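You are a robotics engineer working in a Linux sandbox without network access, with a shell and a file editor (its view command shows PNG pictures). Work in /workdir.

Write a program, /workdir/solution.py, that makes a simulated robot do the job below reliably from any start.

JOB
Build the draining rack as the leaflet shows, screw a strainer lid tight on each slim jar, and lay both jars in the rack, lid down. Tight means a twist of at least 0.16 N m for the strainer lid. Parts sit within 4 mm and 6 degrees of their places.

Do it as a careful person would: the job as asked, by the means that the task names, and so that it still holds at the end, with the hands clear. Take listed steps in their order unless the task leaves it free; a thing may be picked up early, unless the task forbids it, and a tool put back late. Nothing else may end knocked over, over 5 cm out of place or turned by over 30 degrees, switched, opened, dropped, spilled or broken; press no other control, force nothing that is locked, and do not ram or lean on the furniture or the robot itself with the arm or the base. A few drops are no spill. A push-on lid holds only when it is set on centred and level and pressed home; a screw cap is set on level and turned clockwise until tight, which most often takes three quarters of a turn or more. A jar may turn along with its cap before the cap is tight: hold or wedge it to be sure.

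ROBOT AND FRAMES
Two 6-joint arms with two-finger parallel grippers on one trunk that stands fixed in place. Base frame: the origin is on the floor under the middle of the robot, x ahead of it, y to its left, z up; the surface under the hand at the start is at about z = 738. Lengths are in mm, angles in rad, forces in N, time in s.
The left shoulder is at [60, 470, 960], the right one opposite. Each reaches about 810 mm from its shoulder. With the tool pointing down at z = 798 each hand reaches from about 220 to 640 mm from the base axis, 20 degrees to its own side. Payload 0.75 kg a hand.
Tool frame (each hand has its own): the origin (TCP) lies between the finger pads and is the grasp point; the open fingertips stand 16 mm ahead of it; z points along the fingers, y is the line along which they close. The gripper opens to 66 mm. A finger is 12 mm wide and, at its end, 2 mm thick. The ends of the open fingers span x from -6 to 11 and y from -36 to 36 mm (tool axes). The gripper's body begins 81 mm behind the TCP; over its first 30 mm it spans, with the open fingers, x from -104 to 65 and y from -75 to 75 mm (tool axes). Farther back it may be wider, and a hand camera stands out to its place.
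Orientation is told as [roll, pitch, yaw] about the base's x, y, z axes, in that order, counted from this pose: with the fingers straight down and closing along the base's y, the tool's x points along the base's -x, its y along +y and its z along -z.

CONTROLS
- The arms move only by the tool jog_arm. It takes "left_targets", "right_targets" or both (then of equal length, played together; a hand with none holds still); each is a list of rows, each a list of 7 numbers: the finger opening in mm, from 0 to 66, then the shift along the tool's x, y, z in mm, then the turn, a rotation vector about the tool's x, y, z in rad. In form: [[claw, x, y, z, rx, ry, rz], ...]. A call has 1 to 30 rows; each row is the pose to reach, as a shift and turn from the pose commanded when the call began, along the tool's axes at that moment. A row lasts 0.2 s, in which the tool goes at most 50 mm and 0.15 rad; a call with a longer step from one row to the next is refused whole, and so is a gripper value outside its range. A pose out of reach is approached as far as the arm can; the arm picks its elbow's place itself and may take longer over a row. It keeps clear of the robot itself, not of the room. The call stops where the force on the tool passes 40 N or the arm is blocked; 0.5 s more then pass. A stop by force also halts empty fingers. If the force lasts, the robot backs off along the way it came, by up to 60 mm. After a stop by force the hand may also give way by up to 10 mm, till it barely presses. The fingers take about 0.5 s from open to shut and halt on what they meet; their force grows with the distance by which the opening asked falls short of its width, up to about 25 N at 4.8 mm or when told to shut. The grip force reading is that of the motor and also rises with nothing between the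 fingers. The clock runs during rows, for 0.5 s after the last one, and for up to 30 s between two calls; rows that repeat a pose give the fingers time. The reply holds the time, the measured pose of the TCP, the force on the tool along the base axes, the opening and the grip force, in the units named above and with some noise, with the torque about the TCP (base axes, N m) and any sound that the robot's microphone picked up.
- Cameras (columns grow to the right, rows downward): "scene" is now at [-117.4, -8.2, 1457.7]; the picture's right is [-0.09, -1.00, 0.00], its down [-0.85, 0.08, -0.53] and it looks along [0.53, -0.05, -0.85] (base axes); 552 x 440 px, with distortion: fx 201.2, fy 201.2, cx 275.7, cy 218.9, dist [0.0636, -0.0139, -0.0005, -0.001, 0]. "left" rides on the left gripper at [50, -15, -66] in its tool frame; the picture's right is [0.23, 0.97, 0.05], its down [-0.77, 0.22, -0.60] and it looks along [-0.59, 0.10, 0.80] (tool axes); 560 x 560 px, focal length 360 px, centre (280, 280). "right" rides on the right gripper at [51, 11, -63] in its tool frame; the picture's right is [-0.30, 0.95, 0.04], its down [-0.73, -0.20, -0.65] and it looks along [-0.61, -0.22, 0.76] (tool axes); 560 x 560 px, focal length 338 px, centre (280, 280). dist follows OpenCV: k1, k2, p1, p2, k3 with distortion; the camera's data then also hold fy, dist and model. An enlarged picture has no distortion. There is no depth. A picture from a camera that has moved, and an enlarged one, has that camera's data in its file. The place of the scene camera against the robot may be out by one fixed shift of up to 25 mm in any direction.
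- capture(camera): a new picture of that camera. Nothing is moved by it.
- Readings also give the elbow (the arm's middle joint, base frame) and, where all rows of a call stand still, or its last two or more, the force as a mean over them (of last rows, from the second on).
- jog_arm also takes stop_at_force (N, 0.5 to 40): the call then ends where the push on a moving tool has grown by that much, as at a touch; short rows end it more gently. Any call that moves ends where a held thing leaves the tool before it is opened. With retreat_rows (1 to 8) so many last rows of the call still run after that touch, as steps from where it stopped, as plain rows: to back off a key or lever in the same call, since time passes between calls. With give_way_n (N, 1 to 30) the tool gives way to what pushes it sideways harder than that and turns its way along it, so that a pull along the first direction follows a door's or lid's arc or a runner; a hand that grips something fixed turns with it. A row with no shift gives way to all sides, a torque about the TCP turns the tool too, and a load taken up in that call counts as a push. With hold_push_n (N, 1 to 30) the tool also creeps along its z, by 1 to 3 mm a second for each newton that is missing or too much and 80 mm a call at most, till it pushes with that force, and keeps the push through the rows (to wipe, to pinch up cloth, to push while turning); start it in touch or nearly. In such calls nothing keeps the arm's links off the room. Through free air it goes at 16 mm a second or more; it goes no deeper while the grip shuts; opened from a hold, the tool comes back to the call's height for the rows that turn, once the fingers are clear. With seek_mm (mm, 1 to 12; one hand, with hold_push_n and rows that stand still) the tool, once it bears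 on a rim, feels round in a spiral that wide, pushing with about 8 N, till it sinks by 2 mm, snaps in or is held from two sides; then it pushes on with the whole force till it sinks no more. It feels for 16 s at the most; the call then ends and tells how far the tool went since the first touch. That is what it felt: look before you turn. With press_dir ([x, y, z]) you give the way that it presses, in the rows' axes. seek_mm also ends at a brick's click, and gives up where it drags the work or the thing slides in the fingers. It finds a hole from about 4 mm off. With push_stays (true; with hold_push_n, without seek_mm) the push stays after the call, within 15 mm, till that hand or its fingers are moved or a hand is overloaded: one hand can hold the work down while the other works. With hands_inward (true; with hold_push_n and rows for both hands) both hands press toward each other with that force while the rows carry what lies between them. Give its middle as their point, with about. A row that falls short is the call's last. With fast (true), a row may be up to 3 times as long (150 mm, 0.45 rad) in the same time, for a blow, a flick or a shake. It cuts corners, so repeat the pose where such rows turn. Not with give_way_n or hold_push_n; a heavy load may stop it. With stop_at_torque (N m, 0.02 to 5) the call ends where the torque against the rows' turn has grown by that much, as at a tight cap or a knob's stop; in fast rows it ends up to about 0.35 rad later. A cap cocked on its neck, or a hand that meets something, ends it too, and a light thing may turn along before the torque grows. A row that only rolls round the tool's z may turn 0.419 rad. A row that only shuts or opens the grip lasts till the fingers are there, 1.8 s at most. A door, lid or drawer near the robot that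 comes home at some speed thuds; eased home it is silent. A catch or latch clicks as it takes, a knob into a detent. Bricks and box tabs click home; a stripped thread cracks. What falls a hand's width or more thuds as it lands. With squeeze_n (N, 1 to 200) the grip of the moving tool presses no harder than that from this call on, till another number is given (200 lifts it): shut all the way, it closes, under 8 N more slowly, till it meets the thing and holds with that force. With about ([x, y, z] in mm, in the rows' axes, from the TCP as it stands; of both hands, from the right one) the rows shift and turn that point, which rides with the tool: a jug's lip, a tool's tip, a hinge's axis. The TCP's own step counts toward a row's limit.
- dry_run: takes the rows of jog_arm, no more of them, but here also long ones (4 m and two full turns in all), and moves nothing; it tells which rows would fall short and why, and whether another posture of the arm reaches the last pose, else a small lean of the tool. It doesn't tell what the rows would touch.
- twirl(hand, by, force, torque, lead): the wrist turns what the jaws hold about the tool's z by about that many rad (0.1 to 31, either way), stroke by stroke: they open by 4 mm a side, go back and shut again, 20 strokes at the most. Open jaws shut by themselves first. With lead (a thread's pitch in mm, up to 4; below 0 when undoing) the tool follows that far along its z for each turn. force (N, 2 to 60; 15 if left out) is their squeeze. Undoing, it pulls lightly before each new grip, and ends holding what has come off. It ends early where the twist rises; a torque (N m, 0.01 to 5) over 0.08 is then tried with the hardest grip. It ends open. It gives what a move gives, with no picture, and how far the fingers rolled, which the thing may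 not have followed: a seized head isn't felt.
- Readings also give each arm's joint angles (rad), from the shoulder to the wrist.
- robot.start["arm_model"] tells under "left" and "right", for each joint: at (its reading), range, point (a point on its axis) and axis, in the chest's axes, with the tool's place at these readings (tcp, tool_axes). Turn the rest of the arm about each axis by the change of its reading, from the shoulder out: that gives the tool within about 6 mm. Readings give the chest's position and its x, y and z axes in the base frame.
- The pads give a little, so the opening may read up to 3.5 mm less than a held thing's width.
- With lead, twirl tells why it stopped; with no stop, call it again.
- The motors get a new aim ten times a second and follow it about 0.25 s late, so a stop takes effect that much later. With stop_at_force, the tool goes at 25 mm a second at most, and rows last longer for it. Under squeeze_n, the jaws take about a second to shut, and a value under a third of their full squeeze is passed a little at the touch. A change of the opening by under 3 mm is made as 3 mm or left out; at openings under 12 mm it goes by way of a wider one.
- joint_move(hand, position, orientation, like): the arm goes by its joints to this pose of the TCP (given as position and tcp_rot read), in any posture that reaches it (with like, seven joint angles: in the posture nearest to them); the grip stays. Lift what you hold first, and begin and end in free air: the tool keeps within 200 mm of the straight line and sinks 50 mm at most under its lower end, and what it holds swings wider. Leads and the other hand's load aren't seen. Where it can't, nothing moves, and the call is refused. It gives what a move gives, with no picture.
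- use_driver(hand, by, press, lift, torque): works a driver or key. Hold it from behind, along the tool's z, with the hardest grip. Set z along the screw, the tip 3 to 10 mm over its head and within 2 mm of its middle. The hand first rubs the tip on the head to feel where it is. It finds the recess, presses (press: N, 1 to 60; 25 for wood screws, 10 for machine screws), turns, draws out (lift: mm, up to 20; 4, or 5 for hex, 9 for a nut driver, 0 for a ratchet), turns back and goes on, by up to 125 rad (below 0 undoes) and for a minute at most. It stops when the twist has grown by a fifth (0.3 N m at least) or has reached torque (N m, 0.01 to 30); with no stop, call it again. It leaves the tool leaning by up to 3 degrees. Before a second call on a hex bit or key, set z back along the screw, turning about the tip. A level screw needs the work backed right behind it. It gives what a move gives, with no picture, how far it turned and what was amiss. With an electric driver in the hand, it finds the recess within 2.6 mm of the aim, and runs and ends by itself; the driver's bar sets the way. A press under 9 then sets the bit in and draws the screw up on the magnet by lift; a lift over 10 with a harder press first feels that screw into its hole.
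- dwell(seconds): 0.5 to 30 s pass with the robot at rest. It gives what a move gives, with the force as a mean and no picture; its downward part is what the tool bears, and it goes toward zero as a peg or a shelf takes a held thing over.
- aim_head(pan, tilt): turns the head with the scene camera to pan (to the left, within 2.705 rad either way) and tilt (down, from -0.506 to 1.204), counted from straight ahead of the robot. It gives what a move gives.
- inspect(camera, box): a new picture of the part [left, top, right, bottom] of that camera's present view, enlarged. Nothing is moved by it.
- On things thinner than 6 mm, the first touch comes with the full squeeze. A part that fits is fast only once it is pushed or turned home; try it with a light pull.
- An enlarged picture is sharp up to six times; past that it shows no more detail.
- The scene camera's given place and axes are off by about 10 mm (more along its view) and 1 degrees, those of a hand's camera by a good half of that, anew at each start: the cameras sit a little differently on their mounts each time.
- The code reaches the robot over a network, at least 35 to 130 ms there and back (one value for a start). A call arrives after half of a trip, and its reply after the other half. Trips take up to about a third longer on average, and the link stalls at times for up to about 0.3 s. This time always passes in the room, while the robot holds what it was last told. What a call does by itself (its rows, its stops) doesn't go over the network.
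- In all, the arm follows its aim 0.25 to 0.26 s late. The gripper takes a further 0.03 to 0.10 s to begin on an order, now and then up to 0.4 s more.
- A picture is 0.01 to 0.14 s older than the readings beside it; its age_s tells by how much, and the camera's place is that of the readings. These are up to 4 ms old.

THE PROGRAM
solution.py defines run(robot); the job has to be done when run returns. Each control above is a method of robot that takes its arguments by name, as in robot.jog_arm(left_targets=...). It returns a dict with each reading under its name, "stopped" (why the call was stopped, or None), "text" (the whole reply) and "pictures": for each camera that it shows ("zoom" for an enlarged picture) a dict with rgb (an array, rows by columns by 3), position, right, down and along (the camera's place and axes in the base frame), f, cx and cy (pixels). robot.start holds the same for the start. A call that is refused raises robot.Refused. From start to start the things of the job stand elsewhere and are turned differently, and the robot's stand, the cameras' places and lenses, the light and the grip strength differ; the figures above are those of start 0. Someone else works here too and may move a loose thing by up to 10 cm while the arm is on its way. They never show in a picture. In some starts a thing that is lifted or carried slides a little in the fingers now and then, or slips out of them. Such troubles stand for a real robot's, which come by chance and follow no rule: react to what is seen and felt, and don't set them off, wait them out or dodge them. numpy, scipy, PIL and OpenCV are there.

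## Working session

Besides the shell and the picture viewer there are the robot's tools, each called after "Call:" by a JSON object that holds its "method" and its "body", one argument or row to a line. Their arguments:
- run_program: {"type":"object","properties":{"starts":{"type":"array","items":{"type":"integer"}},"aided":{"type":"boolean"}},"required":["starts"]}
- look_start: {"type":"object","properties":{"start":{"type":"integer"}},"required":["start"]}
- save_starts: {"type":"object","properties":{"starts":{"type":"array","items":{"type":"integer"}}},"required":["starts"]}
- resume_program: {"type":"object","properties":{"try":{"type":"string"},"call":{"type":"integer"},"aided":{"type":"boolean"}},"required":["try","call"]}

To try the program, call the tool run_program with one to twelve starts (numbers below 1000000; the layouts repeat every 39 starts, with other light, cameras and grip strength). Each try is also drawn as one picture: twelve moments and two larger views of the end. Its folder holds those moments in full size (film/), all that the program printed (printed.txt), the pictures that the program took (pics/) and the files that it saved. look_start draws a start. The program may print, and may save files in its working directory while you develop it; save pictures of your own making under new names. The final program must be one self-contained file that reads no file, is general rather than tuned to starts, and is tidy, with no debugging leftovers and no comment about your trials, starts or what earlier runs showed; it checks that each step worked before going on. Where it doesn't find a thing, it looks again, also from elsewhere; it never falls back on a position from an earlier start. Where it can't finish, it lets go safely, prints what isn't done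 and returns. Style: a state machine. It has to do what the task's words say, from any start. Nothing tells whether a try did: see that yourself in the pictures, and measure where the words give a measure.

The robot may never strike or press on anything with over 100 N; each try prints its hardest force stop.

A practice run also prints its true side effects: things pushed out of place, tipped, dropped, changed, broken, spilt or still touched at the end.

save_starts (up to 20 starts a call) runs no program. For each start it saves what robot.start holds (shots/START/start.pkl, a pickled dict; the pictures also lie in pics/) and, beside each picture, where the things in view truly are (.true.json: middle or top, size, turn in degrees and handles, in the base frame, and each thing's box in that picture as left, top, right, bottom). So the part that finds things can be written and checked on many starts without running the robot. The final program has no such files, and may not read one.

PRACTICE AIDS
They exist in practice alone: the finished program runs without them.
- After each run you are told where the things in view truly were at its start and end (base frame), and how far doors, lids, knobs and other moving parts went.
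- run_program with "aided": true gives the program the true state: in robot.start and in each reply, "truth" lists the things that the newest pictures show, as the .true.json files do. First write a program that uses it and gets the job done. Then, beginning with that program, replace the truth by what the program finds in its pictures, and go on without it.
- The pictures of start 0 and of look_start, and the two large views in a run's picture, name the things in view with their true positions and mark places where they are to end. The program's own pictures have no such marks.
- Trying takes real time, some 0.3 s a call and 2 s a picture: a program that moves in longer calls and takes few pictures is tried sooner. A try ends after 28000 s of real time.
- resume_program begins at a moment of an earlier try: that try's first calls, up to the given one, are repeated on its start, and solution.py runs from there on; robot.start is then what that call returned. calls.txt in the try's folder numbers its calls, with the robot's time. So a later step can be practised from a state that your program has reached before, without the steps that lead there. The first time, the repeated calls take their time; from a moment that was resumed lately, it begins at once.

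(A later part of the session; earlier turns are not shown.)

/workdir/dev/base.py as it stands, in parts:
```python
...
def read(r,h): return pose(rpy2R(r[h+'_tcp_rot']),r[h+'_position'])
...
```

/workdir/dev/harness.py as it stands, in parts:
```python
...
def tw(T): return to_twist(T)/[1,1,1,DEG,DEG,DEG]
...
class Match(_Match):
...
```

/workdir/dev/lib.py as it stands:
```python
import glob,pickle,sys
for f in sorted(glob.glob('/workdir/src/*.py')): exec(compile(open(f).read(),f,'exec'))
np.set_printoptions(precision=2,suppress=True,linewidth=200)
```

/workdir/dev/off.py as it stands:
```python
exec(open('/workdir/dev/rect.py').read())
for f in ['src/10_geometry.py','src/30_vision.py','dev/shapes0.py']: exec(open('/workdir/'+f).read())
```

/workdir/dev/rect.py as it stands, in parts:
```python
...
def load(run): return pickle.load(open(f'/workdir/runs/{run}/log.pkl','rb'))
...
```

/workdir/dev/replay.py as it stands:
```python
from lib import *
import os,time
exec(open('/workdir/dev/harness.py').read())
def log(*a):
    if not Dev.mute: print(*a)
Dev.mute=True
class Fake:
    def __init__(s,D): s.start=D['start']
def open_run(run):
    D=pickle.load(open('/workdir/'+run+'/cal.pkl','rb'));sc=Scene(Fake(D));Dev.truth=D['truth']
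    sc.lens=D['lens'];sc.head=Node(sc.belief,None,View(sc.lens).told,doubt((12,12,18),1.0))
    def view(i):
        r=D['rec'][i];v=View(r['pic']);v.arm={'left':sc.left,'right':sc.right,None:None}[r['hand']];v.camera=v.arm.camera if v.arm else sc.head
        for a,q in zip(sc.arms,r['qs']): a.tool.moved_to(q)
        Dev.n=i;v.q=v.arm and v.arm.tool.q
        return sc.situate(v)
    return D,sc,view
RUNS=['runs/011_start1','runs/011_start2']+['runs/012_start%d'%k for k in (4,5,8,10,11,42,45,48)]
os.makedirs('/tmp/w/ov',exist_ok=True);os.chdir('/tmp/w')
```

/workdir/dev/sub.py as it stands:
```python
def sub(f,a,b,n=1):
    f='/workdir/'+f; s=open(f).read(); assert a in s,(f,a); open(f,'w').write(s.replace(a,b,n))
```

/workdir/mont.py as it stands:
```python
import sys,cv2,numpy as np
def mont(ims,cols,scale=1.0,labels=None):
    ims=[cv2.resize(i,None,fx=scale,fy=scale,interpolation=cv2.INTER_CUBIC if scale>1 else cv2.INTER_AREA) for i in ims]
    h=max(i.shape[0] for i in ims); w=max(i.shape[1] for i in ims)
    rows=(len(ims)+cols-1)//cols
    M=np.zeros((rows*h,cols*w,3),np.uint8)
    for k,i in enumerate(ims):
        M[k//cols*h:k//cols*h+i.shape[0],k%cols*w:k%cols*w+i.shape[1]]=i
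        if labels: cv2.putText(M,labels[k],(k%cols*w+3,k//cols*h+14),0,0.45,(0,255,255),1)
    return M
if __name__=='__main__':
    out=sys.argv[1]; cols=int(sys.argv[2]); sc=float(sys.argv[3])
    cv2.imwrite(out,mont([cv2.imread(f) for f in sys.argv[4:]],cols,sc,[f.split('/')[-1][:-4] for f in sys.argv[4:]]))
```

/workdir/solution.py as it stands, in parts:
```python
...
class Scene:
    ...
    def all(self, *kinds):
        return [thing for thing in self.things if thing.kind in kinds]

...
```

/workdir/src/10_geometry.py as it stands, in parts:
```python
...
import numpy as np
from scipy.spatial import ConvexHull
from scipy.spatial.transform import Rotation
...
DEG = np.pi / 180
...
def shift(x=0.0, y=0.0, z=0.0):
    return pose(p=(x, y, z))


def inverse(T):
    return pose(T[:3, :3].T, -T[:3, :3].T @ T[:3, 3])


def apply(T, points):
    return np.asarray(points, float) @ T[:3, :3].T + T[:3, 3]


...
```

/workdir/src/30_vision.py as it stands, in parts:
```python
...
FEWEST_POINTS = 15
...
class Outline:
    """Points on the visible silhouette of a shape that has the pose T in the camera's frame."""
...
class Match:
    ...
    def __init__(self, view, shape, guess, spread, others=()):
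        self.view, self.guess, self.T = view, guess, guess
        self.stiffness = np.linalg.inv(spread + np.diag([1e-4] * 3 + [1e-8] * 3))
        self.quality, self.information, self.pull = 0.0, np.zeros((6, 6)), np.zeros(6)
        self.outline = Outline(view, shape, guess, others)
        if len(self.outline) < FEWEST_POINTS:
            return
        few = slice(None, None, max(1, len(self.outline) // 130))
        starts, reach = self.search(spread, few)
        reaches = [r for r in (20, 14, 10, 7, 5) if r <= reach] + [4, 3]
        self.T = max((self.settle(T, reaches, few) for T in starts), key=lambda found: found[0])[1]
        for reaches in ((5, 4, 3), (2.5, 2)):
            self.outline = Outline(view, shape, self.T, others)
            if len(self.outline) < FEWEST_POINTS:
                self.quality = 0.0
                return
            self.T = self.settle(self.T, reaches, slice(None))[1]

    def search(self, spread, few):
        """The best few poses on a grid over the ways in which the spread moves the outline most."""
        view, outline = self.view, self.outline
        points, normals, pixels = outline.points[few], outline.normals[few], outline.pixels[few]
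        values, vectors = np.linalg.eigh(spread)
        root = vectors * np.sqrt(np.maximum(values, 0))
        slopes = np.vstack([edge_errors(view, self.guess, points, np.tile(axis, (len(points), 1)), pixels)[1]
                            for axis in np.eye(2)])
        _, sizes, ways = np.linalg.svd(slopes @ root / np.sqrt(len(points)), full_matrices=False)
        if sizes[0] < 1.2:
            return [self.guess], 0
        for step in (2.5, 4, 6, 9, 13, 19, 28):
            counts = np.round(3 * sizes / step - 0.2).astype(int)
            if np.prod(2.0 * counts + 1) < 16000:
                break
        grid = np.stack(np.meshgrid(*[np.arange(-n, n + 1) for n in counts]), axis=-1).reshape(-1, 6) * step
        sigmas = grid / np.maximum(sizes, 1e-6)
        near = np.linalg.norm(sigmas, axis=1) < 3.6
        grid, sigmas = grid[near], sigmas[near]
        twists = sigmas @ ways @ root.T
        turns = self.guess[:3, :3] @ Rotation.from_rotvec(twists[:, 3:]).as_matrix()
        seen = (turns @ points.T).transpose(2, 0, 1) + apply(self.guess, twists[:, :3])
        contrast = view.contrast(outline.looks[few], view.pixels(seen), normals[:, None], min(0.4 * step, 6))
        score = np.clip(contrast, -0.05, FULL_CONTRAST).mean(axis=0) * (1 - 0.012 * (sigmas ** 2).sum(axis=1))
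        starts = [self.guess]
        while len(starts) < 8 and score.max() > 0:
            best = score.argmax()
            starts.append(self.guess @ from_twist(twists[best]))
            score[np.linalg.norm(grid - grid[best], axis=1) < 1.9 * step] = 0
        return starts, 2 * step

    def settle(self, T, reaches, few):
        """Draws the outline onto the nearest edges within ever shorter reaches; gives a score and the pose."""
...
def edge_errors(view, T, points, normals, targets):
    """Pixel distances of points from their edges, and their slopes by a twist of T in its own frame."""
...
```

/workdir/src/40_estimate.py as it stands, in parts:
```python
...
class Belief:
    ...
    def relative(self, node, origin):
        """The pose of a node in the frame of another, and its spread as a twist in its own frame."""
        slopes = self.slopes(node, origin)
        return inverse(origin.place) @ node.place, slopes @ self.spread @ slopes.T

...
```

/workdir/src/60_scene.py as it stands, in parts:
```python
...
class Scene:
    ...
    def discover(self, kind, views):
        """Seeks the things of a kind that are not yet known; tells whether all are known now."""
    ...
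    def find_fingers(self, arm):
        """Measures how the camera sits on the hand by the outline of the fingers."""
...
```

```bash
cd /workdir && ls /tmp/w/ov; python mont.py pics/a.png 3 0.9 /tmp/w/ov/0010.jpg /tmp/w/ov/0009.jpg /tmp/w/ov/0008.jpg /tmp/w/ov/0007.jpg /tmp/w/ov/0005.jpg /tmp/w/ov/0006.jpg
```

```text
0002.jpg
0004.jpg
0005.jpg
0006.jpg
0007.jpg
0008.jpg
0009.jpg
0010.jpg
0011.jpg
0012.jpg
0013.jpg
0014.jpg
0015.jpg
0016.jpg
0017.jpg
```

View /workdir/pics/a.png

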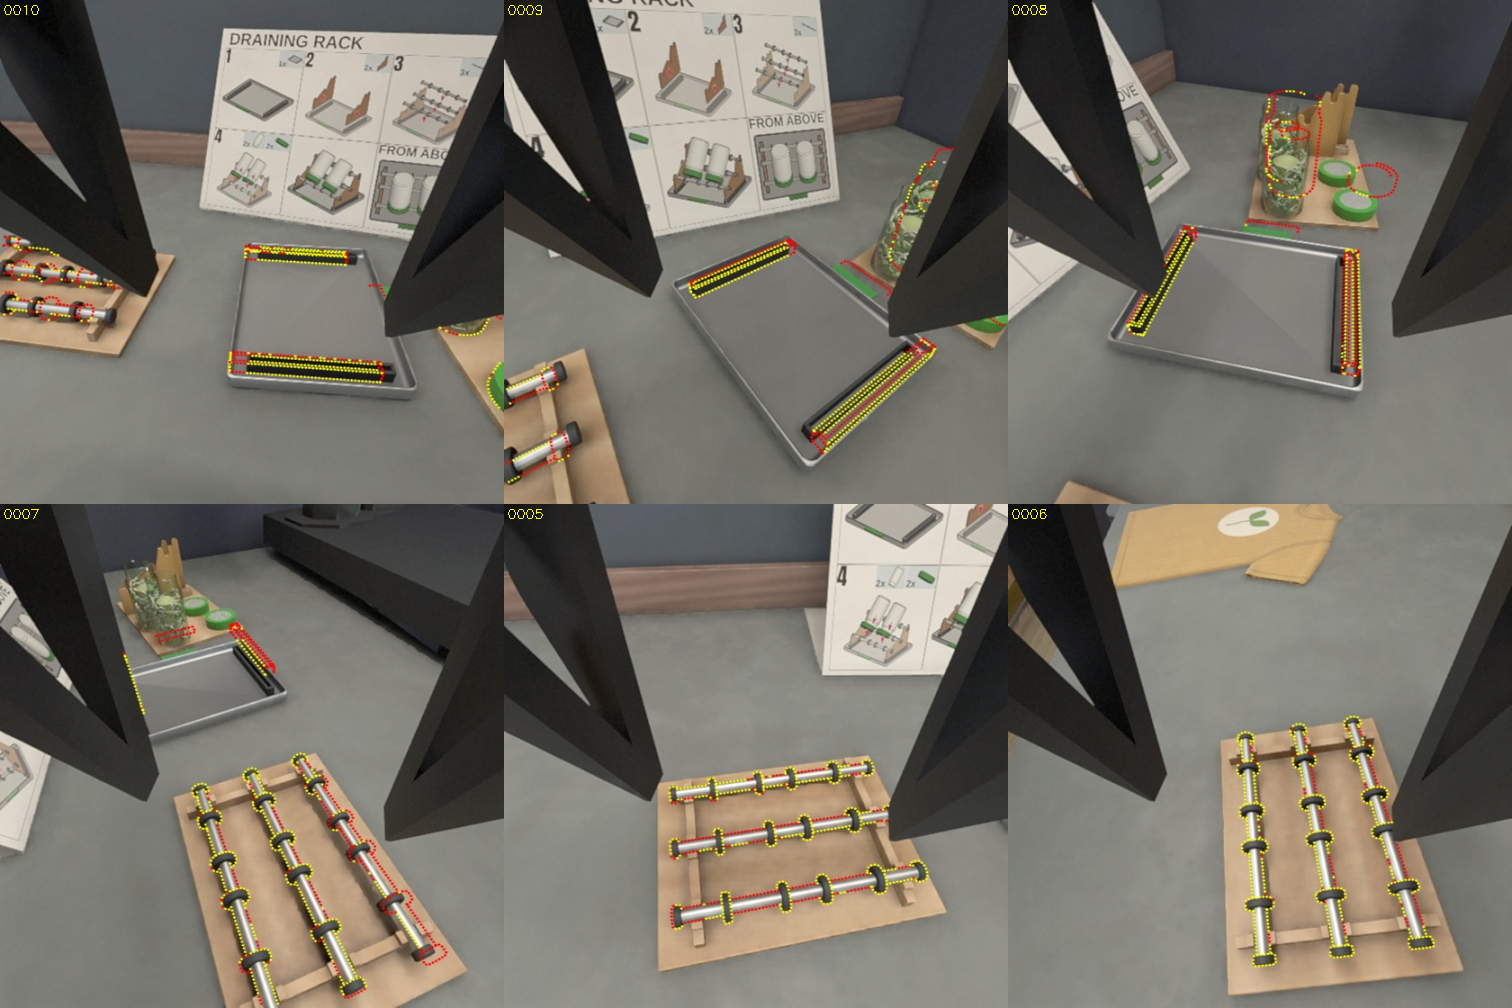

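```bash
cd /workdir/dev && cat > /tmp/ed.py <<'EOF'
from sub import sub
f='src/30_vision.py'
sub(f,'''        few = slice(None, None, max(1, len(self.outline) // 130))
        starts, reach = self.search(spread, few)
        reaches = [r for r in (20, 14, 10, 7, 5) if r <= reach] + [4, 3]
        self.T = max((self.settle(T, reaches, few) for T in starts), key=lambda found: found[0])[1]
''','''        few = slice(None, None, max(1, len(self.outline) // 130))
        self.search(spread, few)
        self.search(self.slide(few), few)
''')
sub(f,'''    def search(self, spread, few):
        """The best few poses on a grid over the ways in which the spread moves the outline most."""
        view, outline = self.view, self.outline
        points, normals, pixels = outline.points[few], outline.normals[few], outline.pixels[few]
        values, vectors = np.linalg.eigh(spread)
        root = vectors * np.sqrt(np.maximum(values, 0))
        slopes = np.vstack([edge_errors(view, self.guess, points, np.tile(axis, (len(points), 1)), pixels)[1]
                            for axis in np.eye(2)])
        _, sizes, ways = np.linalg.svd(slopes @ root / np.sqrt(len(points)), full_matrices=False)
        if sizes[0] < 1.2:
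            return [self.guess], 0
''','''    def motion(self, few):
        """By how many pixels, on average, the outline moves with a twist."""
        points = self.outline.points[few]
        return np.vstack([edge_errors(self.view, self.T, points, np.tile(axis, (len(points), 1)), 0)[1]
                          for axis in np.eye(2)]) / np.sqrt(len(points))

    def slide(self, few):
        """The spread along the one way in which the outline can slip furthest with most of it still on edges."""
        motion = self.motion(few)
        way = eigh(motion.T @ motion, self.information + self.stiffness)[1][:, -1]
        return np.outer(way, way) / (way @ self.stiffness @ way)

    def search(self, spread, few):
        starts, reach = self.starts(spread, few)
        reaches = [r for r in (20, 14, 10, 7, 5) if r <= reach] + [4, 3]
        self.T = max((self.settle(T, reaches, few) for T in starts), key=lambda found: found[0])[1]
        self.settle(self.T, [3], few)

    def starts(self, spread, few):
        """The best few poses on a grid over the ways in which the spread moves the outline most."""
        view, outline = self.view, self.outline
        points, normals = outline.points[few], outline.normals[few]
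        values, vectors = np.linalg.eigh(spread)
        root = vectors * np.sqrt(np.maximum(values, 0))
        _, sizes, ways = np.linalg.svd(self.motion(few) @ root, full_matrices=False)
        if sizes[0] < 1.2:
            return [self.T], 0
''')
sub(f,'''        turns = self.guess[:3, :3] @ Rotation.from_rotvec(twists[:, 3:]).as_matrix()
        seen = (turns @ points.T).transpose(2, 0, 1) + apply(self.guess, twists[:, :3])''','''        turns = self.T[:3, :3] @ Rotation.from_rotvec(twists[:, 3:]).as_matrix()
        seen = (turns @ points.T).transpose(2, 0, 1) + apply(self.T, twists[:, :3])''')
sub(f,'''        starts = [self.guess]''','''        starts = [self.T]''')
sub(f,'''starts.append(self.guess @ from_twist''','''starts.append(self.T @ from_twist''')
sub('src/10_geometry.py','from scipy.spatial import','from scipy.linalg import eigh\nfrom scipy.spatial import')
EOF
PYTHONPATH=. python /tmp/ed.py; (python t_det.py 0 5 > /tmp/o1 2>&1 &  python t_det.py 5 10 > /tmp/o2 2>&1; wait; cat /tmp/o1 /tmp/o2)
```

```text
runs/011_start1 [True, True, True, True, False, True, True] 18s table 0.2
   l(-10 -1 -0 -0°) l(-9 -0 -0 -0°) j(-9 -3 -1 -0°) j(-8 -2 -1 0°) r(-3 -2 -1 -0°) r(-3 0 -0 -0°) r(-3 -1 -0 -1°) b(-6 -1 -0 -0°) s(-12 -2 1 -0°) r(-3 -1 -3 -0°) j(-10 -1 0 180°)
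   sbase:89 lbase:65,83,74,69 rbase:63,79,59,57
runs/011_start2 True 18s table -0.8
   l(-8 -5 -1 -0°) l(-7 -5 -1 0°) j(-6 -5 -1 -0°) j(-7 -6 -2 -0°) r(-2 -5 -1 -0°) r(-2 -5 -1 -0°) r(-2 -5 -1 -0°) b(-5 -4 -1 -1°) s(-8 -6 0 -1°) s(-8 -6 -1 -0°) r(-1 -5 -4 -0°) j(-7 -5 -1 179°)
   sbase:95 lbase:74,78,82,72,63 rbase:82,79,82,63
runs/012_start4 True 17s table 2.7
   l(2 3 3 0°) l(3 3 3 0°) j(1 4 3 -0°) j(3 3 3 0°) r(-3 3 2 0°) r(-2 3 2 0°) r(-2 4 2 0°) b(0 3 2 0°) s(3 1 2 0°) s(4 2 3 0°) r(-1 3 -0 0°) j(3 4 3 180°)
   sbase:96 lbase:88,89,91,82,85 rbase:72,72,74,66,70
runs/012_start5 True 16s table -1.4
   l(2 1 -1 -0°) l(2 1 -1 -0°) j(2 1 -2 -0°) j(3 0 -2 -0°) r(3 1 -2 0°) r(3 1 -2 -0°) r(3 1 -1 0°) b(3 1 -2 -0°) s(2 -1 -3 -0°) s(3 -2 -1 0°) r(4 1 -4 0°) j(2 0 -1 0°)
   sbase:94 lbase:76,82,78,71,74 rbase:84,77,77,64
runs/012_start8 [True, True, True, True, False, True, True] 17s table 1.8
   l(0 1 2 0°) l(1 1 2 -0°) j(0 1 1 0°) j(1 2 1 0°) r(-1 1 1 0°) r(-1 2 1 0°) r(-1 1 0 0°) b(-0 2 1 1°) s(2 0 1 -1°) j(1 1 2 180°)
   sbase:96 lbase:79,80,84,79,95 rbase:84,77,81,72,69
runs/012_start10 True 18s table 0.9
   l(5 1 1 0°) l(5 0 1 0°) j(5 1 0 -0°) j(6 1 0 -0°) r(4 2 1 -0°) r(4 1 -0 -0°) r(5 1 0 0°) b(5 1 1 1°) s(6 0 0 -1°) s(5 -1 9 0°) r(5 2 -2 -0°) j(5 1 1 -180°)
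   sbase:91 lbase:69,75,79,67,73 rbase:75,82,85,68,81
runs/012_start11 True 18s table 0.8
   l(4 -1 1 0°) l(4 -1 1 0°) j(4 -1 0 0°) j(4 -1 0 -0°) r(4 -0 -0 0°) r(3 -1 1 0°) r(3 -0 0 0°) b(4 -1 0 0°) s(4 -1 -1 0°) s(5 -2 2 -0°) r(5 -0 -2 0°)
   sbase:77 lbase:80,85,78,73 rbase:82,87,83,62
runs/012_start42 True 17s table -4.6
   l(-1 -2 -5 -0°) l(-1 -1 -5 -0°) j(-1 -2 -6 0°) j(-0 -2 -5 0°) r(-1 -1 -5 0°) r(-1 -1 -5 0°) r(-1 -1 -4 0°) b(-1 -1 -5 0°) s(-0 -4 -7 0°) s(-0 -3 -7 0°) r(1 -0 -8 0°) j(-1 -1 -5 180°)
   sbase:88 lbase:64,85!4,71 rbase:76,85,79,65,87
runs/012_start45 True 17s table 1.5
   l(-2 -2 1 0°) l(-1 -2 1 0°) j(-1 -3 1 -0°) j(-1 -3 1 -0°) r(-1 -2 1 -0°) r(-1 -2 1 21°) r(-1 -2 1 19°) b(-2 -2 1 -0°) s(-1 -4 0 -0°) s(-1 -5 10 -1°) r(-1 -2 -2 -0°) j(-1 -2 1 179°)
   sbase:87 lbase:82,90,78,73 rbase:84,90,85,73
runs/012_start48 True 18s table -1.5
   l(-2 -4 -2 0°) l(-3 -4 -2 0°) j(-2 -5 -3 0°) j(-2 -5 -2 -0°) r(1 -5 -1 -0°) r(0 -4 -0 -0°) r(1 -4 -1 -0°) b(-1 -5 -2 -1°) s(-4 -6 7 -0°) s(-4 -6 -1 -1°) r(2 -4 -5 -0°) j(-4 -4 -1 180°)
   sbase:87 lbase:77,85,78,68,80 rbase:69,69,58,63
```

```bash
cd /workdir/dev && python t_det.py 7 8 1 >/dev/null; cp /tmp/w/ov/0010.jpg /tmp/w/a.jpg; python t_det.py 8 9 1 > /dev/null;  cp /tmp/w/ov/0006.jpg /tmp/w/b.jpg; cp /tmp/w/ov/0012.jpg /tmp/w/c.jpg; python t_det.py 0 1 1 >/dev/null; cd ..; python mont.py pics/a.png 3 0.9 /tmp/w/a.jpg /tmp/w/b.jpg /tmp/w/c.jpg /tmp/w/ov/001[234].jpg
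```

```text
(no output)
```

View /workdir/pics/a.png

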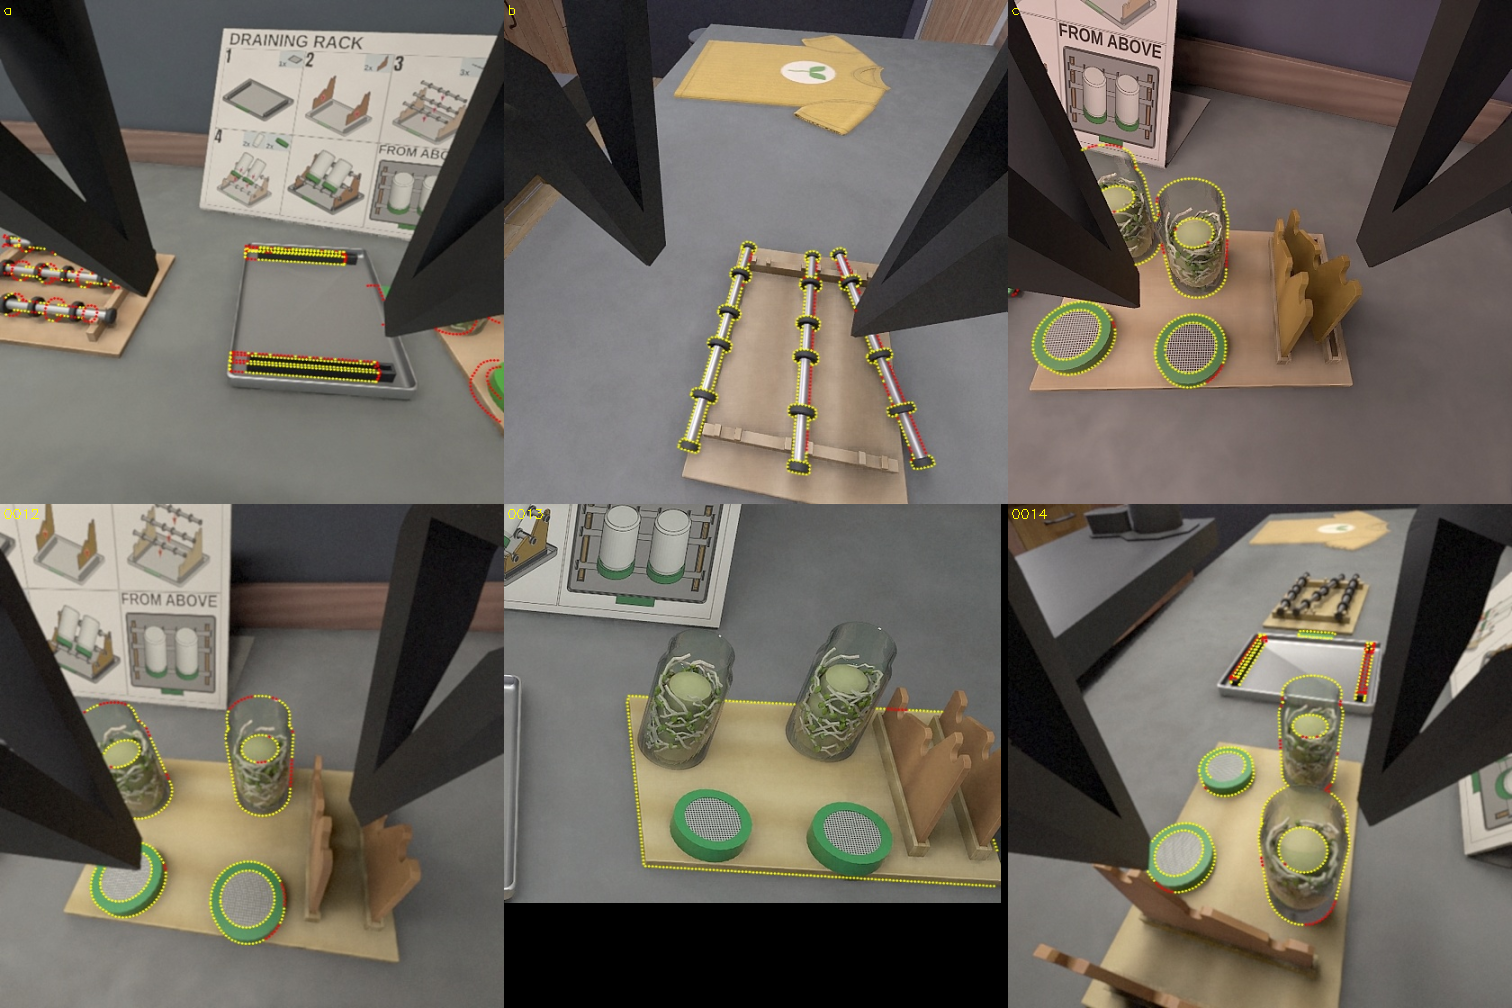

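```bash
cd /workdir/dev && cat > /tmp/ed.py <<'EOF'
from sub import sub
f='src/30_vision.py'
s=open('/workdir/'+f).read()
a=s.index("        self.outline = Outline(view, shape, guess, others)\n"); b=s.index("    def motion(self")
s=s[:a]+'''        for stage in ('anywhere', 'sliding', 'fine'):
            self.outline = Outline(view, shape, self.T, others)
            few = slice(None, None, max(1, len(self.outline) // 130))
            if len(self.outline) < FEWEST_POINTS:
                self.quality = 0.0
                return
            if stage == 'fine':
                self.T = self.settle(self.T, (4, 3, 2.5, 2), slice(None))[1]
            else:
                self.search(spread if stage == 'anywhere' else self.slide(few), few)

'''+s[b:]
open('/workdir/'+f,'w').write(s)
EOF
PYTHONPATH=. python /tmp/ed.py; python t_det.py 7 8; ls ../runs/012_start42/pics | head -20; cat ../runs/012_start42/pics/*zoom.json | head -40; head -20 ../runs/012_start42/calls.txt; df -h /workdir /tmp | tail -2; du -sh ../runs
```

```text
runs/012_start42 True 14s table 0.0
   l(-0 -4 0 -0°) l(-1 -3 -0 -0°) j(-1 -5 -1 -0°) j(0 -5 -1 0°) r(16 -1 -13 1°) r(15 -1 -14 1°) r(2 -5 2 -1°) b(1 -4 -0 -0°) s(-1 -6 -1 -0°) s(-1 -6 -2 -0°) r(5 -4 -3 -0°) j(-1 -4 -0 180°)
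   sbase:88 lbase:60,56,49!5,25!4 llid:83!4,12 lrail:42!4,36,34,41,32,69!6,69!6,31!4,61,54!4,49!5,63,62!5,73!6 ljar:71,22,29,34!4,12 rbase:75,85,78,65,86 rrail:48!5,59
000_left.json
000_left.png
000_right.json
000_right.png
000_scene.json
000_scene.png
009_scene.json
009_scene.png
010_zoom.json
010_zoom.png
011_zoom.json
011_zoom.png
012_zoom.json
012_zoom.png
013_zoom.json
013_zoom.png
015_zoom.json
015_zoom.png
016_zoom.json
016_zoom.png
{"position": [-106.5, -0.0, 1468.8], "right": [-0.0004, -1.0, 0.0], "down": [-0.7828, 0.0003, -0.6223], "along": [0.6223, -0.0002, -0.7828], "f": 1471.7, "cx": 264.2, "cy": 317.1, "age_s": 0.031}{"position": [-106.5, -0.0, 1468.8], "right": [-0.0004, -1.0, 0.0], "down": [-0.7828, 0.0003, -0.6223], "along": [0.6223, -0.0002, -0.7828], "f": 1350.6, "cx": -178.8, "cy": 311.6, "age_s": 0.048}{"position": [-106.5, -0.0, 1468.8], "right": [-0.0004, -1.0, 0.0], "down": [-0.7828, 0.0003, -0.6223], "along": [0.6223, -0.0002, -0.7828], "f": 1453.3, "cx": 739.6, "cy": 318.7, "age_s": 0.032}{"position": [-106.5, -0.0, 1468.8], "right": [-0.0004, -1.0, 0.0], "down": [-0.7828, 0.0003, -0.6223], "along": [0.6223, -0.0002, -0.7828], "f": 408.2, "cx": 254.6, "cy": 225.2, "age_s": 0.038}{"position": [413.2, 297.3, 1036.8], "right": [0.2399, 0.9689, 0.0616], "down": [0.7232, -0.2208, 0.6544], "along": [0.6476, -0.1124, -0.7537], "f": 372.5, "cx": 280.0, "cy": 280.0, "age_s": 0.04}{"position": [413.2, 297.3, 1036.8], "right": [0.2399, 0.9689, 0.0616], "down": [0.7232, -0.2208, 0.6544], "along": [0.6476, -0.1124, -0.7537], "f": 372.5, "cx": 280.0, "cy": 280.0, "age_s": 0.054}{"position": [499.6, 112.6, 1037.6], "right": [-0.9908, 0.1167, 0.068], "down": [0.1339, 0.7819, 0.6089], "along": [0.0179, 0.6124, -0.7903], "f": 372.5, "cx": 280.0, "cy": 280.0, "age_s":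 0.023}{"position": [609.5, 335.8, 1038.4], "right": [0.9262, -0.3705, 0.0708], "down": [-0.3338, -0.7176, 0.6113], "along": [-0.1756, -0.5898, -0.7882], "f": 372.5, "cx": 280.0, "cy": 280.0, "age_s": 0.037}{"position": [486.2, 136.2, 1009.5], "right": [0.9714, 0.2328, 0.0466], "down": [0.1332, -0.6969, 0.7047], "along": [0.1965, -0.6784, -0.708], "f": 372.5, "cx": 280.0, "cy": 280.0, "age_s": 0.035}{"position": [385.4, 99.3, 1011.8], "right": [0.5877, 0.809, 0.0133], "down": [0.4844, -0.3651, 0.795], "along": [0.648, -0.4609, -0.6064], "f": 372.5, "cx": 280.0, "cy": 280.0, "age_s": 0.056}{"position": [237.6, -26.9, 1012.4], "right": [-0.0726, 0.9971, -0.0229], "down": [0.4914, 0.0557, 0.8692], "along": [0.8679, 0.0518, -0.494], "f": 372.5, "cx": 280.0, "cy": 280.0, "age_s": 0.044}{"position": [363.9, -368.8, 1017.0], "right": [-0.0061, 0.9941, 0.108], "down": [0.7893, -0.0615, 0.6109], "along": [0.614, 0.0889, -0.7844], "f": 339.1, "cx": 280.0, "cy": 280.0, "age_s": 0.031}{"position": [363.9, -368.8, 1017.0], "right": [-0.0061, 0.9941, 0.108], "down": [0.7893, -0.0615, 0.6109], "along": [0.614, 0.0889, -0.7844], "f": 339.1, "cx": 280.0, "cy": 280.0, "age_s": 0.025}{"position": [474.4, -201.0, 1018.0], "right": [0.9875, -0.1319, 0.0867], "down": [-0.1578, -0.8042, 0.5732], "along": [-0.006, -0.5796, -0.8149], "f": 339.1, "cx": 280.0, "cy": 280.0, "age_s": 0.027}{"position": [552.7, -436.0, 1018.1], "right": [-0.9879, -0.1273, 0.0886], "down": [-0.054, 0.8177, 0.5731], "along": [-0.1454, 0.5614, -0.8147], "f": 339.1, "cx": 280.0, "cy": 280.0, "age_s": 0.042}{"position": [505.1, -239.0, 1010.7], "right": [-0.8814, 0.4555, 0.1254], "down": [0.4166, 0.6243, 0.6609], "along": [0.2228, 0.6347, -0.7399], "f": 339.1, "cx": 280.0, "cy": 280.0, "age_s": 0.039}{"position": [360.9,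 -215.5, 1011.3], "right": [-0.3974, 0.9028, 0.1642], "down": [0.6454, 0.1478, 0.7494], "along": [0.6523, 0.4038, -0.6414], "f": 339.1, "cx": 280.0, "cy": 280.0, "age_s": 0.027}{"position": [235.1, -71.5, 1010.0], "right": [0.2539, 0.9455, 0.2038], "down": [0.479, -0.306, 0.8228], "along": [0.8403, -0.1113, -0.5306], "f": 339.1, "cx": 280.0, "cy": 280.0, "age_s": 0.026}1 0.8 s joint_move
2 5.1 s jog_arm
3 5.9 s joint_move
4 9.2 s jog_arm
5 10.3 s aim_head
6 11.9 s dwell
7 11.9 s capture
8 12.0 s inspect
9 12.0 s inspect
10 12.1 s inspect
11 12.1 s inspect
12 15.5 s jog_arm
13 15.5 s inspect
14 15.7 s inspect
15 20.3 s jog_arm
16 20.3 s inspect
17 26.9 s jog_arm
18 27.9 s jog_arm
19 27.9 s inspect
20 31.3 s jog_arm
/dev/vda        252G  2.4G   79G   3% /
/dev/vda        252G  2.4G   79G   3% /
1018M	../runs
```

```bash
cd /workdir/dev && cat > /tmp/t1.py <<'EOF'
from replay import *
D,sc,view=open_run(RUNS[7]);vs=[view(i) for i in range(3)]
[sc.discover(kind,vs) for kind in ('lid','jar','rail','base')]
sc.picture=lambda *a:view(4);sc.find_fingers(sc.left)
v=view(10);b=sc.all('base')[0];g,S=sc.belief.relative(b,v.camera)
m=Match(v,b.shape,g,S,v.robot);print(m.quality,m.surprise,tw(inverse(g)@m.T))
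few=slice(None,None,max(1,len(m.outline)//130))
w=np.linalg.eigh(m.slide(few));print(w[1][:,-1]*np.sqrt(w[0][-1]))
T0=m.T
for dy in range(-20,21,4):
    m.outline=Outline(v,b.shape,T0@shift(y=dy),v.robot)
    s,T=m.settle(T0@shift(y=dy),(5,4,3,2.5,2),slice(None));print(dy,s,m.quality,m.surprise,tw(inverse(g)@T))
EOF
PYTHONPATH=. python /tmp/t1.py
```

```text
Traceback (most recent call last):
  File "/tmp/t1.py", line 1, in <module>
    from replay import *
  File "/workdir/dev/replay.py", line 1, in <module>
    from lib import *
  File "/workdir/dev/lib.py", line 2, in <module>
    for f in sorted(glob.glob('/workdir/src/*.py')): exec(compile(open(f).read(),f,'exec'))
                                                     ~~~~^^^^^^^^^^^^^^^^^^^^^^^^^^^^^^^^^^
  File "/workdir/src/10_geometry.py", line 1, in <module>
    import cv2
ModuleNotFoundError: No module named 'cv2'
```

```bash
cd /workdir && cat > py <<'EOF'
#!/bin/bash
PYTHONPATH=/workdir/dev:/workdir:$PYTHONPATH exec python "$@"
EOF
chmod +x py; ./py /tmp/t1.py
```

```text
0.6068439976286517 3.119569807208716 [ 1.19 18.74 30.54  0.7  -4.08  0.61]
[ 5.75  0.82 -5.25  0.   -0.02  0.  ]
-20 0.6853105089958322 0.7165410312684425 2.7942137656508224 [ 1.66  3.06 29.94  0.04 -4.11  0.17]
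-16 0.7477848346996515 0.7881362177927278 3.176136926089472 [ 6.38  3.26 26.17  0.03 -4.92  0.11]
-12 0.7493691746861559 0.7897206603712216 3.1761409636957874 [ 6.39  3.26 26.17  0.03 -4.92  0.11]
-8 0.7428515104947557 0.7829570215733296 3.1664456050346828 [ 6.28  3.26 26.25  0.03 -4.9   0.11]
-4 0.5731885198972233 0.6079472055698536 2.9478248621920495 [-3.74 18.01 34.33  0.52 -3.26  0.56]
0 0.5878708110612155 0.6253835226024498 3.0623810810068326 [-0.17 18.5  31.47  0.59 -3.84  0.58]
4 0.5590263227928981 0.5981658246517567 3.128078557951294 [ 1.09 18.58 30.58  0.6  -4.05  0.54]
8 0.51442941505405 0.5607632710967231 3.40344884061275 [ 2.51 26.83 29.44  1.23 -4.33  1.14]
12 0.4913699847883254 0.538271267134958 3.4242255455296973 [ 2.26 26.94 29.59  1.1  -4.29  1.02]
16 0.4965748184917115 0.5463926111428261 3.529086023714733 [ 3.22 29.71 28.9   1.45 -4.48  1.3 ]
20 0.4356564890473154 0.4936703285824508 3.808340830832221 [ 2.98 39.79 29.16  2.11 -4.49  1.91]
```

```bash
cd /workdir && cat > /tmp/ed.py <<'EOF'
from sub import sub
f='src/30_vision.py'
sub(f,'''along the one way in which''','''along the two ways in which''')
sub(f,'''        way = eigh(motion.T @ motion, self.information + self.stiffness)[1][:, -1]
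        return np.outer(way, way) / (way @ self.stiffness @ way)''','''        ways = eigh(motion.T @ motion, self.information + self.stiffness)[1][:, -2:]
        return ways @ np.linalg.solve(ways.T @ self.stiffness @ ways, ways.T)''')
EOF
./py /tmp/ed.py; cat >> /tmp/t1.py <<'EOF'
m=Match(v,b.shape,g,S,v.robot)
mo=m.motion(few);w,W=eigh(mo.T@mo,m.information+m.stiffness);print(np.sqrt(w));print((W.T/[1,1,1,DEG,DEG,DEG]))
EOF
./py /tmp/t1.py | sed -n '1,2p;14,$p'
```

```text
0.6541672777797245 3.5108272356133416 [ 6.25 19.33 26.42  0.65 -4.92  0.54]
[-5.95 -1.49  5.63 -0.01  0.02 -0.01]
[0.11 0.12 0.15 0.27 0.41 0.68]
[[-0.03 -0.   -0.11  0.01  0.09 -0.  ]
 [ 0.08 -0.03  0.01 -0.09  0.03  0.  ]
 [-0.08  0.08  0.15  0.23  0.03 -0.  ]
 [-1.1   0.27  1.02 -0.08  0.2  -0.05]
 [-0.23  0.39  0.21  0.28  0.04  0.28]
 [-1.63 -0.22  1.54  0.02  0.3   0.03]]
```

```bash
cd /workdir && cat > /tmp/ed.py <<'EOF'
from sub import sub
f='src/30_vision.py'
s=open('/workdir/'+f).read()
a=s.index("        for stage in ('anywhere'"); b=s.index("        for step in (2.5, 4")
s=s[:a]+'''        reach = np.inf
        for last in (False, False, True):
            if reach < 6 and not last:
                continue
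            self.outline = Outline(view, shape, self.T, others)
            if len(self.outline) < FEWEST_POINTS:
                self.quality = 0.0
                return
            if last:
                self.T = self.settle(self.T, (4, 3, 2.5, 2), slice(None))[1]
                return
            few = slice(None, None, max(1, len(self.outline) // 130))
            starts, reach = self.search(np.linalg.inv(self.stiffness + self.information / 150), few)
            reaches = [r for r in (20, 14, 10, 7, 5) if r <= reach] + [4]
            _, best = max((self.settle(T, reaches + [3], few) for T in starts), key=lambda found: found[0])
            self.T = self.settle(best, [3], few)[1]

    def search(self, spread, few):
        """The best few poses on a grid over the ways in which the spread moves the outline most."""
        view, outline = self.view, self.outline
        points, normals, pixels = outline.points[few], outline.normals[few], outline.pixels[few]
        values, vectors = np.linalg.eigh(spread)
        root = vectors * np.sqrt(np.maximum(values, 0))
        slopes = np.vstack([edge_errors(view, self.T, points, np.tile(axis, (len(points), 1)), pixels)[1]
                            for axis in np.eye(2)])
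        _, sizes, ways = np.linalg.svd(slopes @ root / np.sqrt(len(points)), full_matrices=False)
        if sizes[0] < 1.2:
            return [self.T], 0
'''+s[b:]
open('/workdir/'+f,'w').write(s)
sub('src/10_geometry.py','from scipy.linalg import eigh\n','')
EOF
./py /tmp/ed.py; cd dev;  (python t_det.py 0 5 > /tmp/o1 2>&1 &  python t_det.py 5 10 > /tmp/o2 2>&1; wait; cat /tmp/o1 /tmp/o2 | grep -v '°')
```

```text
runs/011_start1 [True, True, True, True, False, True, True] 18s table 0.2
   sbase:89 lbase:64,83,74,69 rbase:63,79,59,57
runs/011_start2 True 19s table -0.8
   sbase:95 lbase:74,78,82,72,64 rbase:82,79,82,63
runs/012_start4 True 18s table 2.7
   sbase:96 lbase:88,89,91,81,76 rbase:72,72,74,66,70
runs/012_start5 True 18s table -1.4
   sbase:94 lbase:76,82,78,71,74 rbase:84,77,77,64
runs/012_start8 [True, True, True, True, False, True, True] 18s table 1.8
   sbase:96 lbase:79,80,84,79,95 rbase:85,77,82,72,67
runs/012_start10 True 18s table 1.0
   sbase:93 lbase:69,75,79,67,73 rbase:75,82,85,68,81
runs/012_start11 True 19s table 0.6
   sbase:77 lbase:80,85,78,73 rbase:82,87,83,63
runs/012_start42 True 19s table -1.9
   sbase:88 lbase:78,87,71,70 rbase:76,84,78,66,86
runs/012_start45 True 20s table 1.5
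   sbase:87 lbase:82,90,78,73 rbase:84,90,85,73
runs/012_start48 True 18s table -1.5
   sbase:87 lbase:77,85,78,68,80 rbase:69,69,58,63
```

```bash
cd /workdir && python - <<'EOF'
import cv2,glob
from mont import mont
fs=sorted(glob.glob('runs/01[12]_*/pics/013_zoom.png'))
seen={}
for f in fs: seen[int(f.split('start')[1].split('/')[0])%39]=f
ims=[cv2.imread(f)[90:330] for f in seen.values()]
cv2.imwrite('pics/a.png',mont(ims,3,1.0,[str(k) for k in seen]))
EOF
```

```text
(no output)
```

View /workdir/pics/a.png

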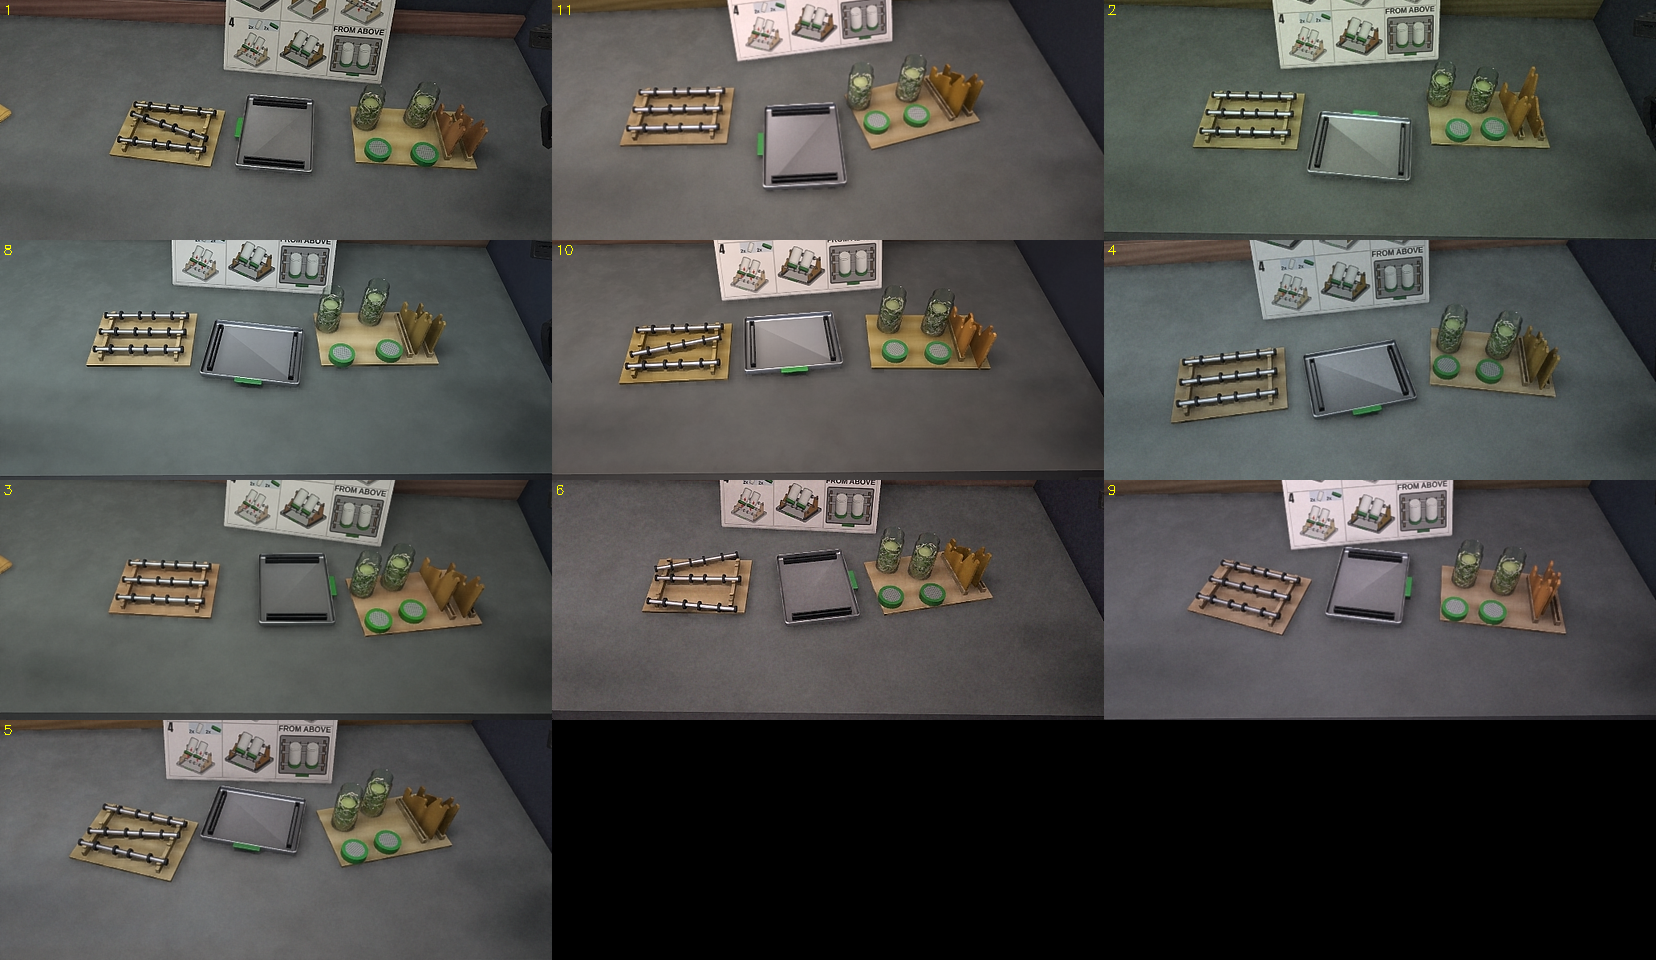

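```bash
cd /workdir && python - <<'EOF'
import json,glob
for k in range(12):
    fs=glob.glob(f'shots/{k}/pics/*scene.true.json')
    if not fs: print(k,'none');continue
    D=json.load(open(fs[0]));D=D if isinstance(D,list) else D.get('things',D)
    if k==0: print(set(t['name'] for t in D)); print(D[0])
    print(k,[(t['name'],t['centre'],t.get('size'),t['yaw']) for t in D if 'leaf' in t['name'] or 'base' in t['name']],[t['centre'][:2] for t in D if t['name']=='slim jar'])
EOF
python - <<'EOF'
import cv2,glob
import sys; sys.path.append('/workdir')
from mont import mont
fs=sorted(glob.glob('/workdir/runs/012_*/pics/009_scene.png'))
cv2.imwrite('/workdir/pics/a.png',mont([cv2.imread(f)[60:260,130:430] for f in fs],4,1.3,[f.split('start')[1][:2] for f in fs]))
EOF
```

```text
{'strainer lid', 'jar board', 'rack side', 'rack base', 'rail board', 'slim jar', 'rack rail'}
{'name': 'rack base', 'centre': [529.0, -7.0, 748.0], 'size': [220.0, 182.0, 20.0], 'yaw': -89.0, 'tilt': 0, 'foot_top_z': [738.0, 758.0], 'box': [239, 165, 290, 198]}
0 [('rack base', [529.0, -7.0, 748.0], [220.0, 182.0, 20.0], -89.0)] [[590.0, -212.0], [588.0, -316.0]]
1 [('rack base', [510.0, -45.0, 751.0], [220.0, 182.0, 20.0], 173.0)] [[536.0, -263.0], [543.0, -384.0]]
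2 [('rack base', [437.0, -12.0, 743.0], [220.0, 182.0, 20.0], 85.0)] [[572.0, -197.0], [554.0, -288.0]]
3 [('rack base', [534.0, -78.0, 751.0], [220.0, 182.0, 20.0], 0.0)] [[525.0, -228.0], [547.0, -304.0]]
4 [('rack base', [450.0, -3.0, 760.0], [220.0, 182.0, 20.0], -77.0)] [[549.0, -211.0], [528.0, -321.0]]
5 [('rack base', [558.0, -7.0, 751.0], [220.0, 182.0, 20.0], -102.0)] [[550.0, -212.0], [596.0, -285.0]]
6 [('rack base', [548.0, -11.0, 752.0], [220.0, 182.0, 20.0], 9.0)] [[612.0, -182.0], [592.0, -259.0]]
7 [('rack base', [424.0, -46.0, 744.0], [220.0, 182.0, 20.0], 180.0)] [[604.0, -214.0], [589.0, -305.0]]
8 [('rack base', [517.0, -23.0, 742.0], [220.0, 182.0, 20.0], -99.0)] [[606.0, -200.0], [629.0, -307.0]]
9 [('rack base', [545.0, -9.0, 746.0], [220.0, 182.0, 20.0], -9.0)] [[554.0, -223.0], [530.0, -309.0]]
10 [('rack base', [538.0, 40.0, 754.0], [220.0, 182.0, 20.0], -85.0)] [[592.0, -192.0], [580.0, -297.0]]
11 [('rack base', [450.0, 41.0, 755.0], [220.0, 182.0, 20.0], -176.0)] [[573.0, -92.0], [601.0, -210.0]]
```

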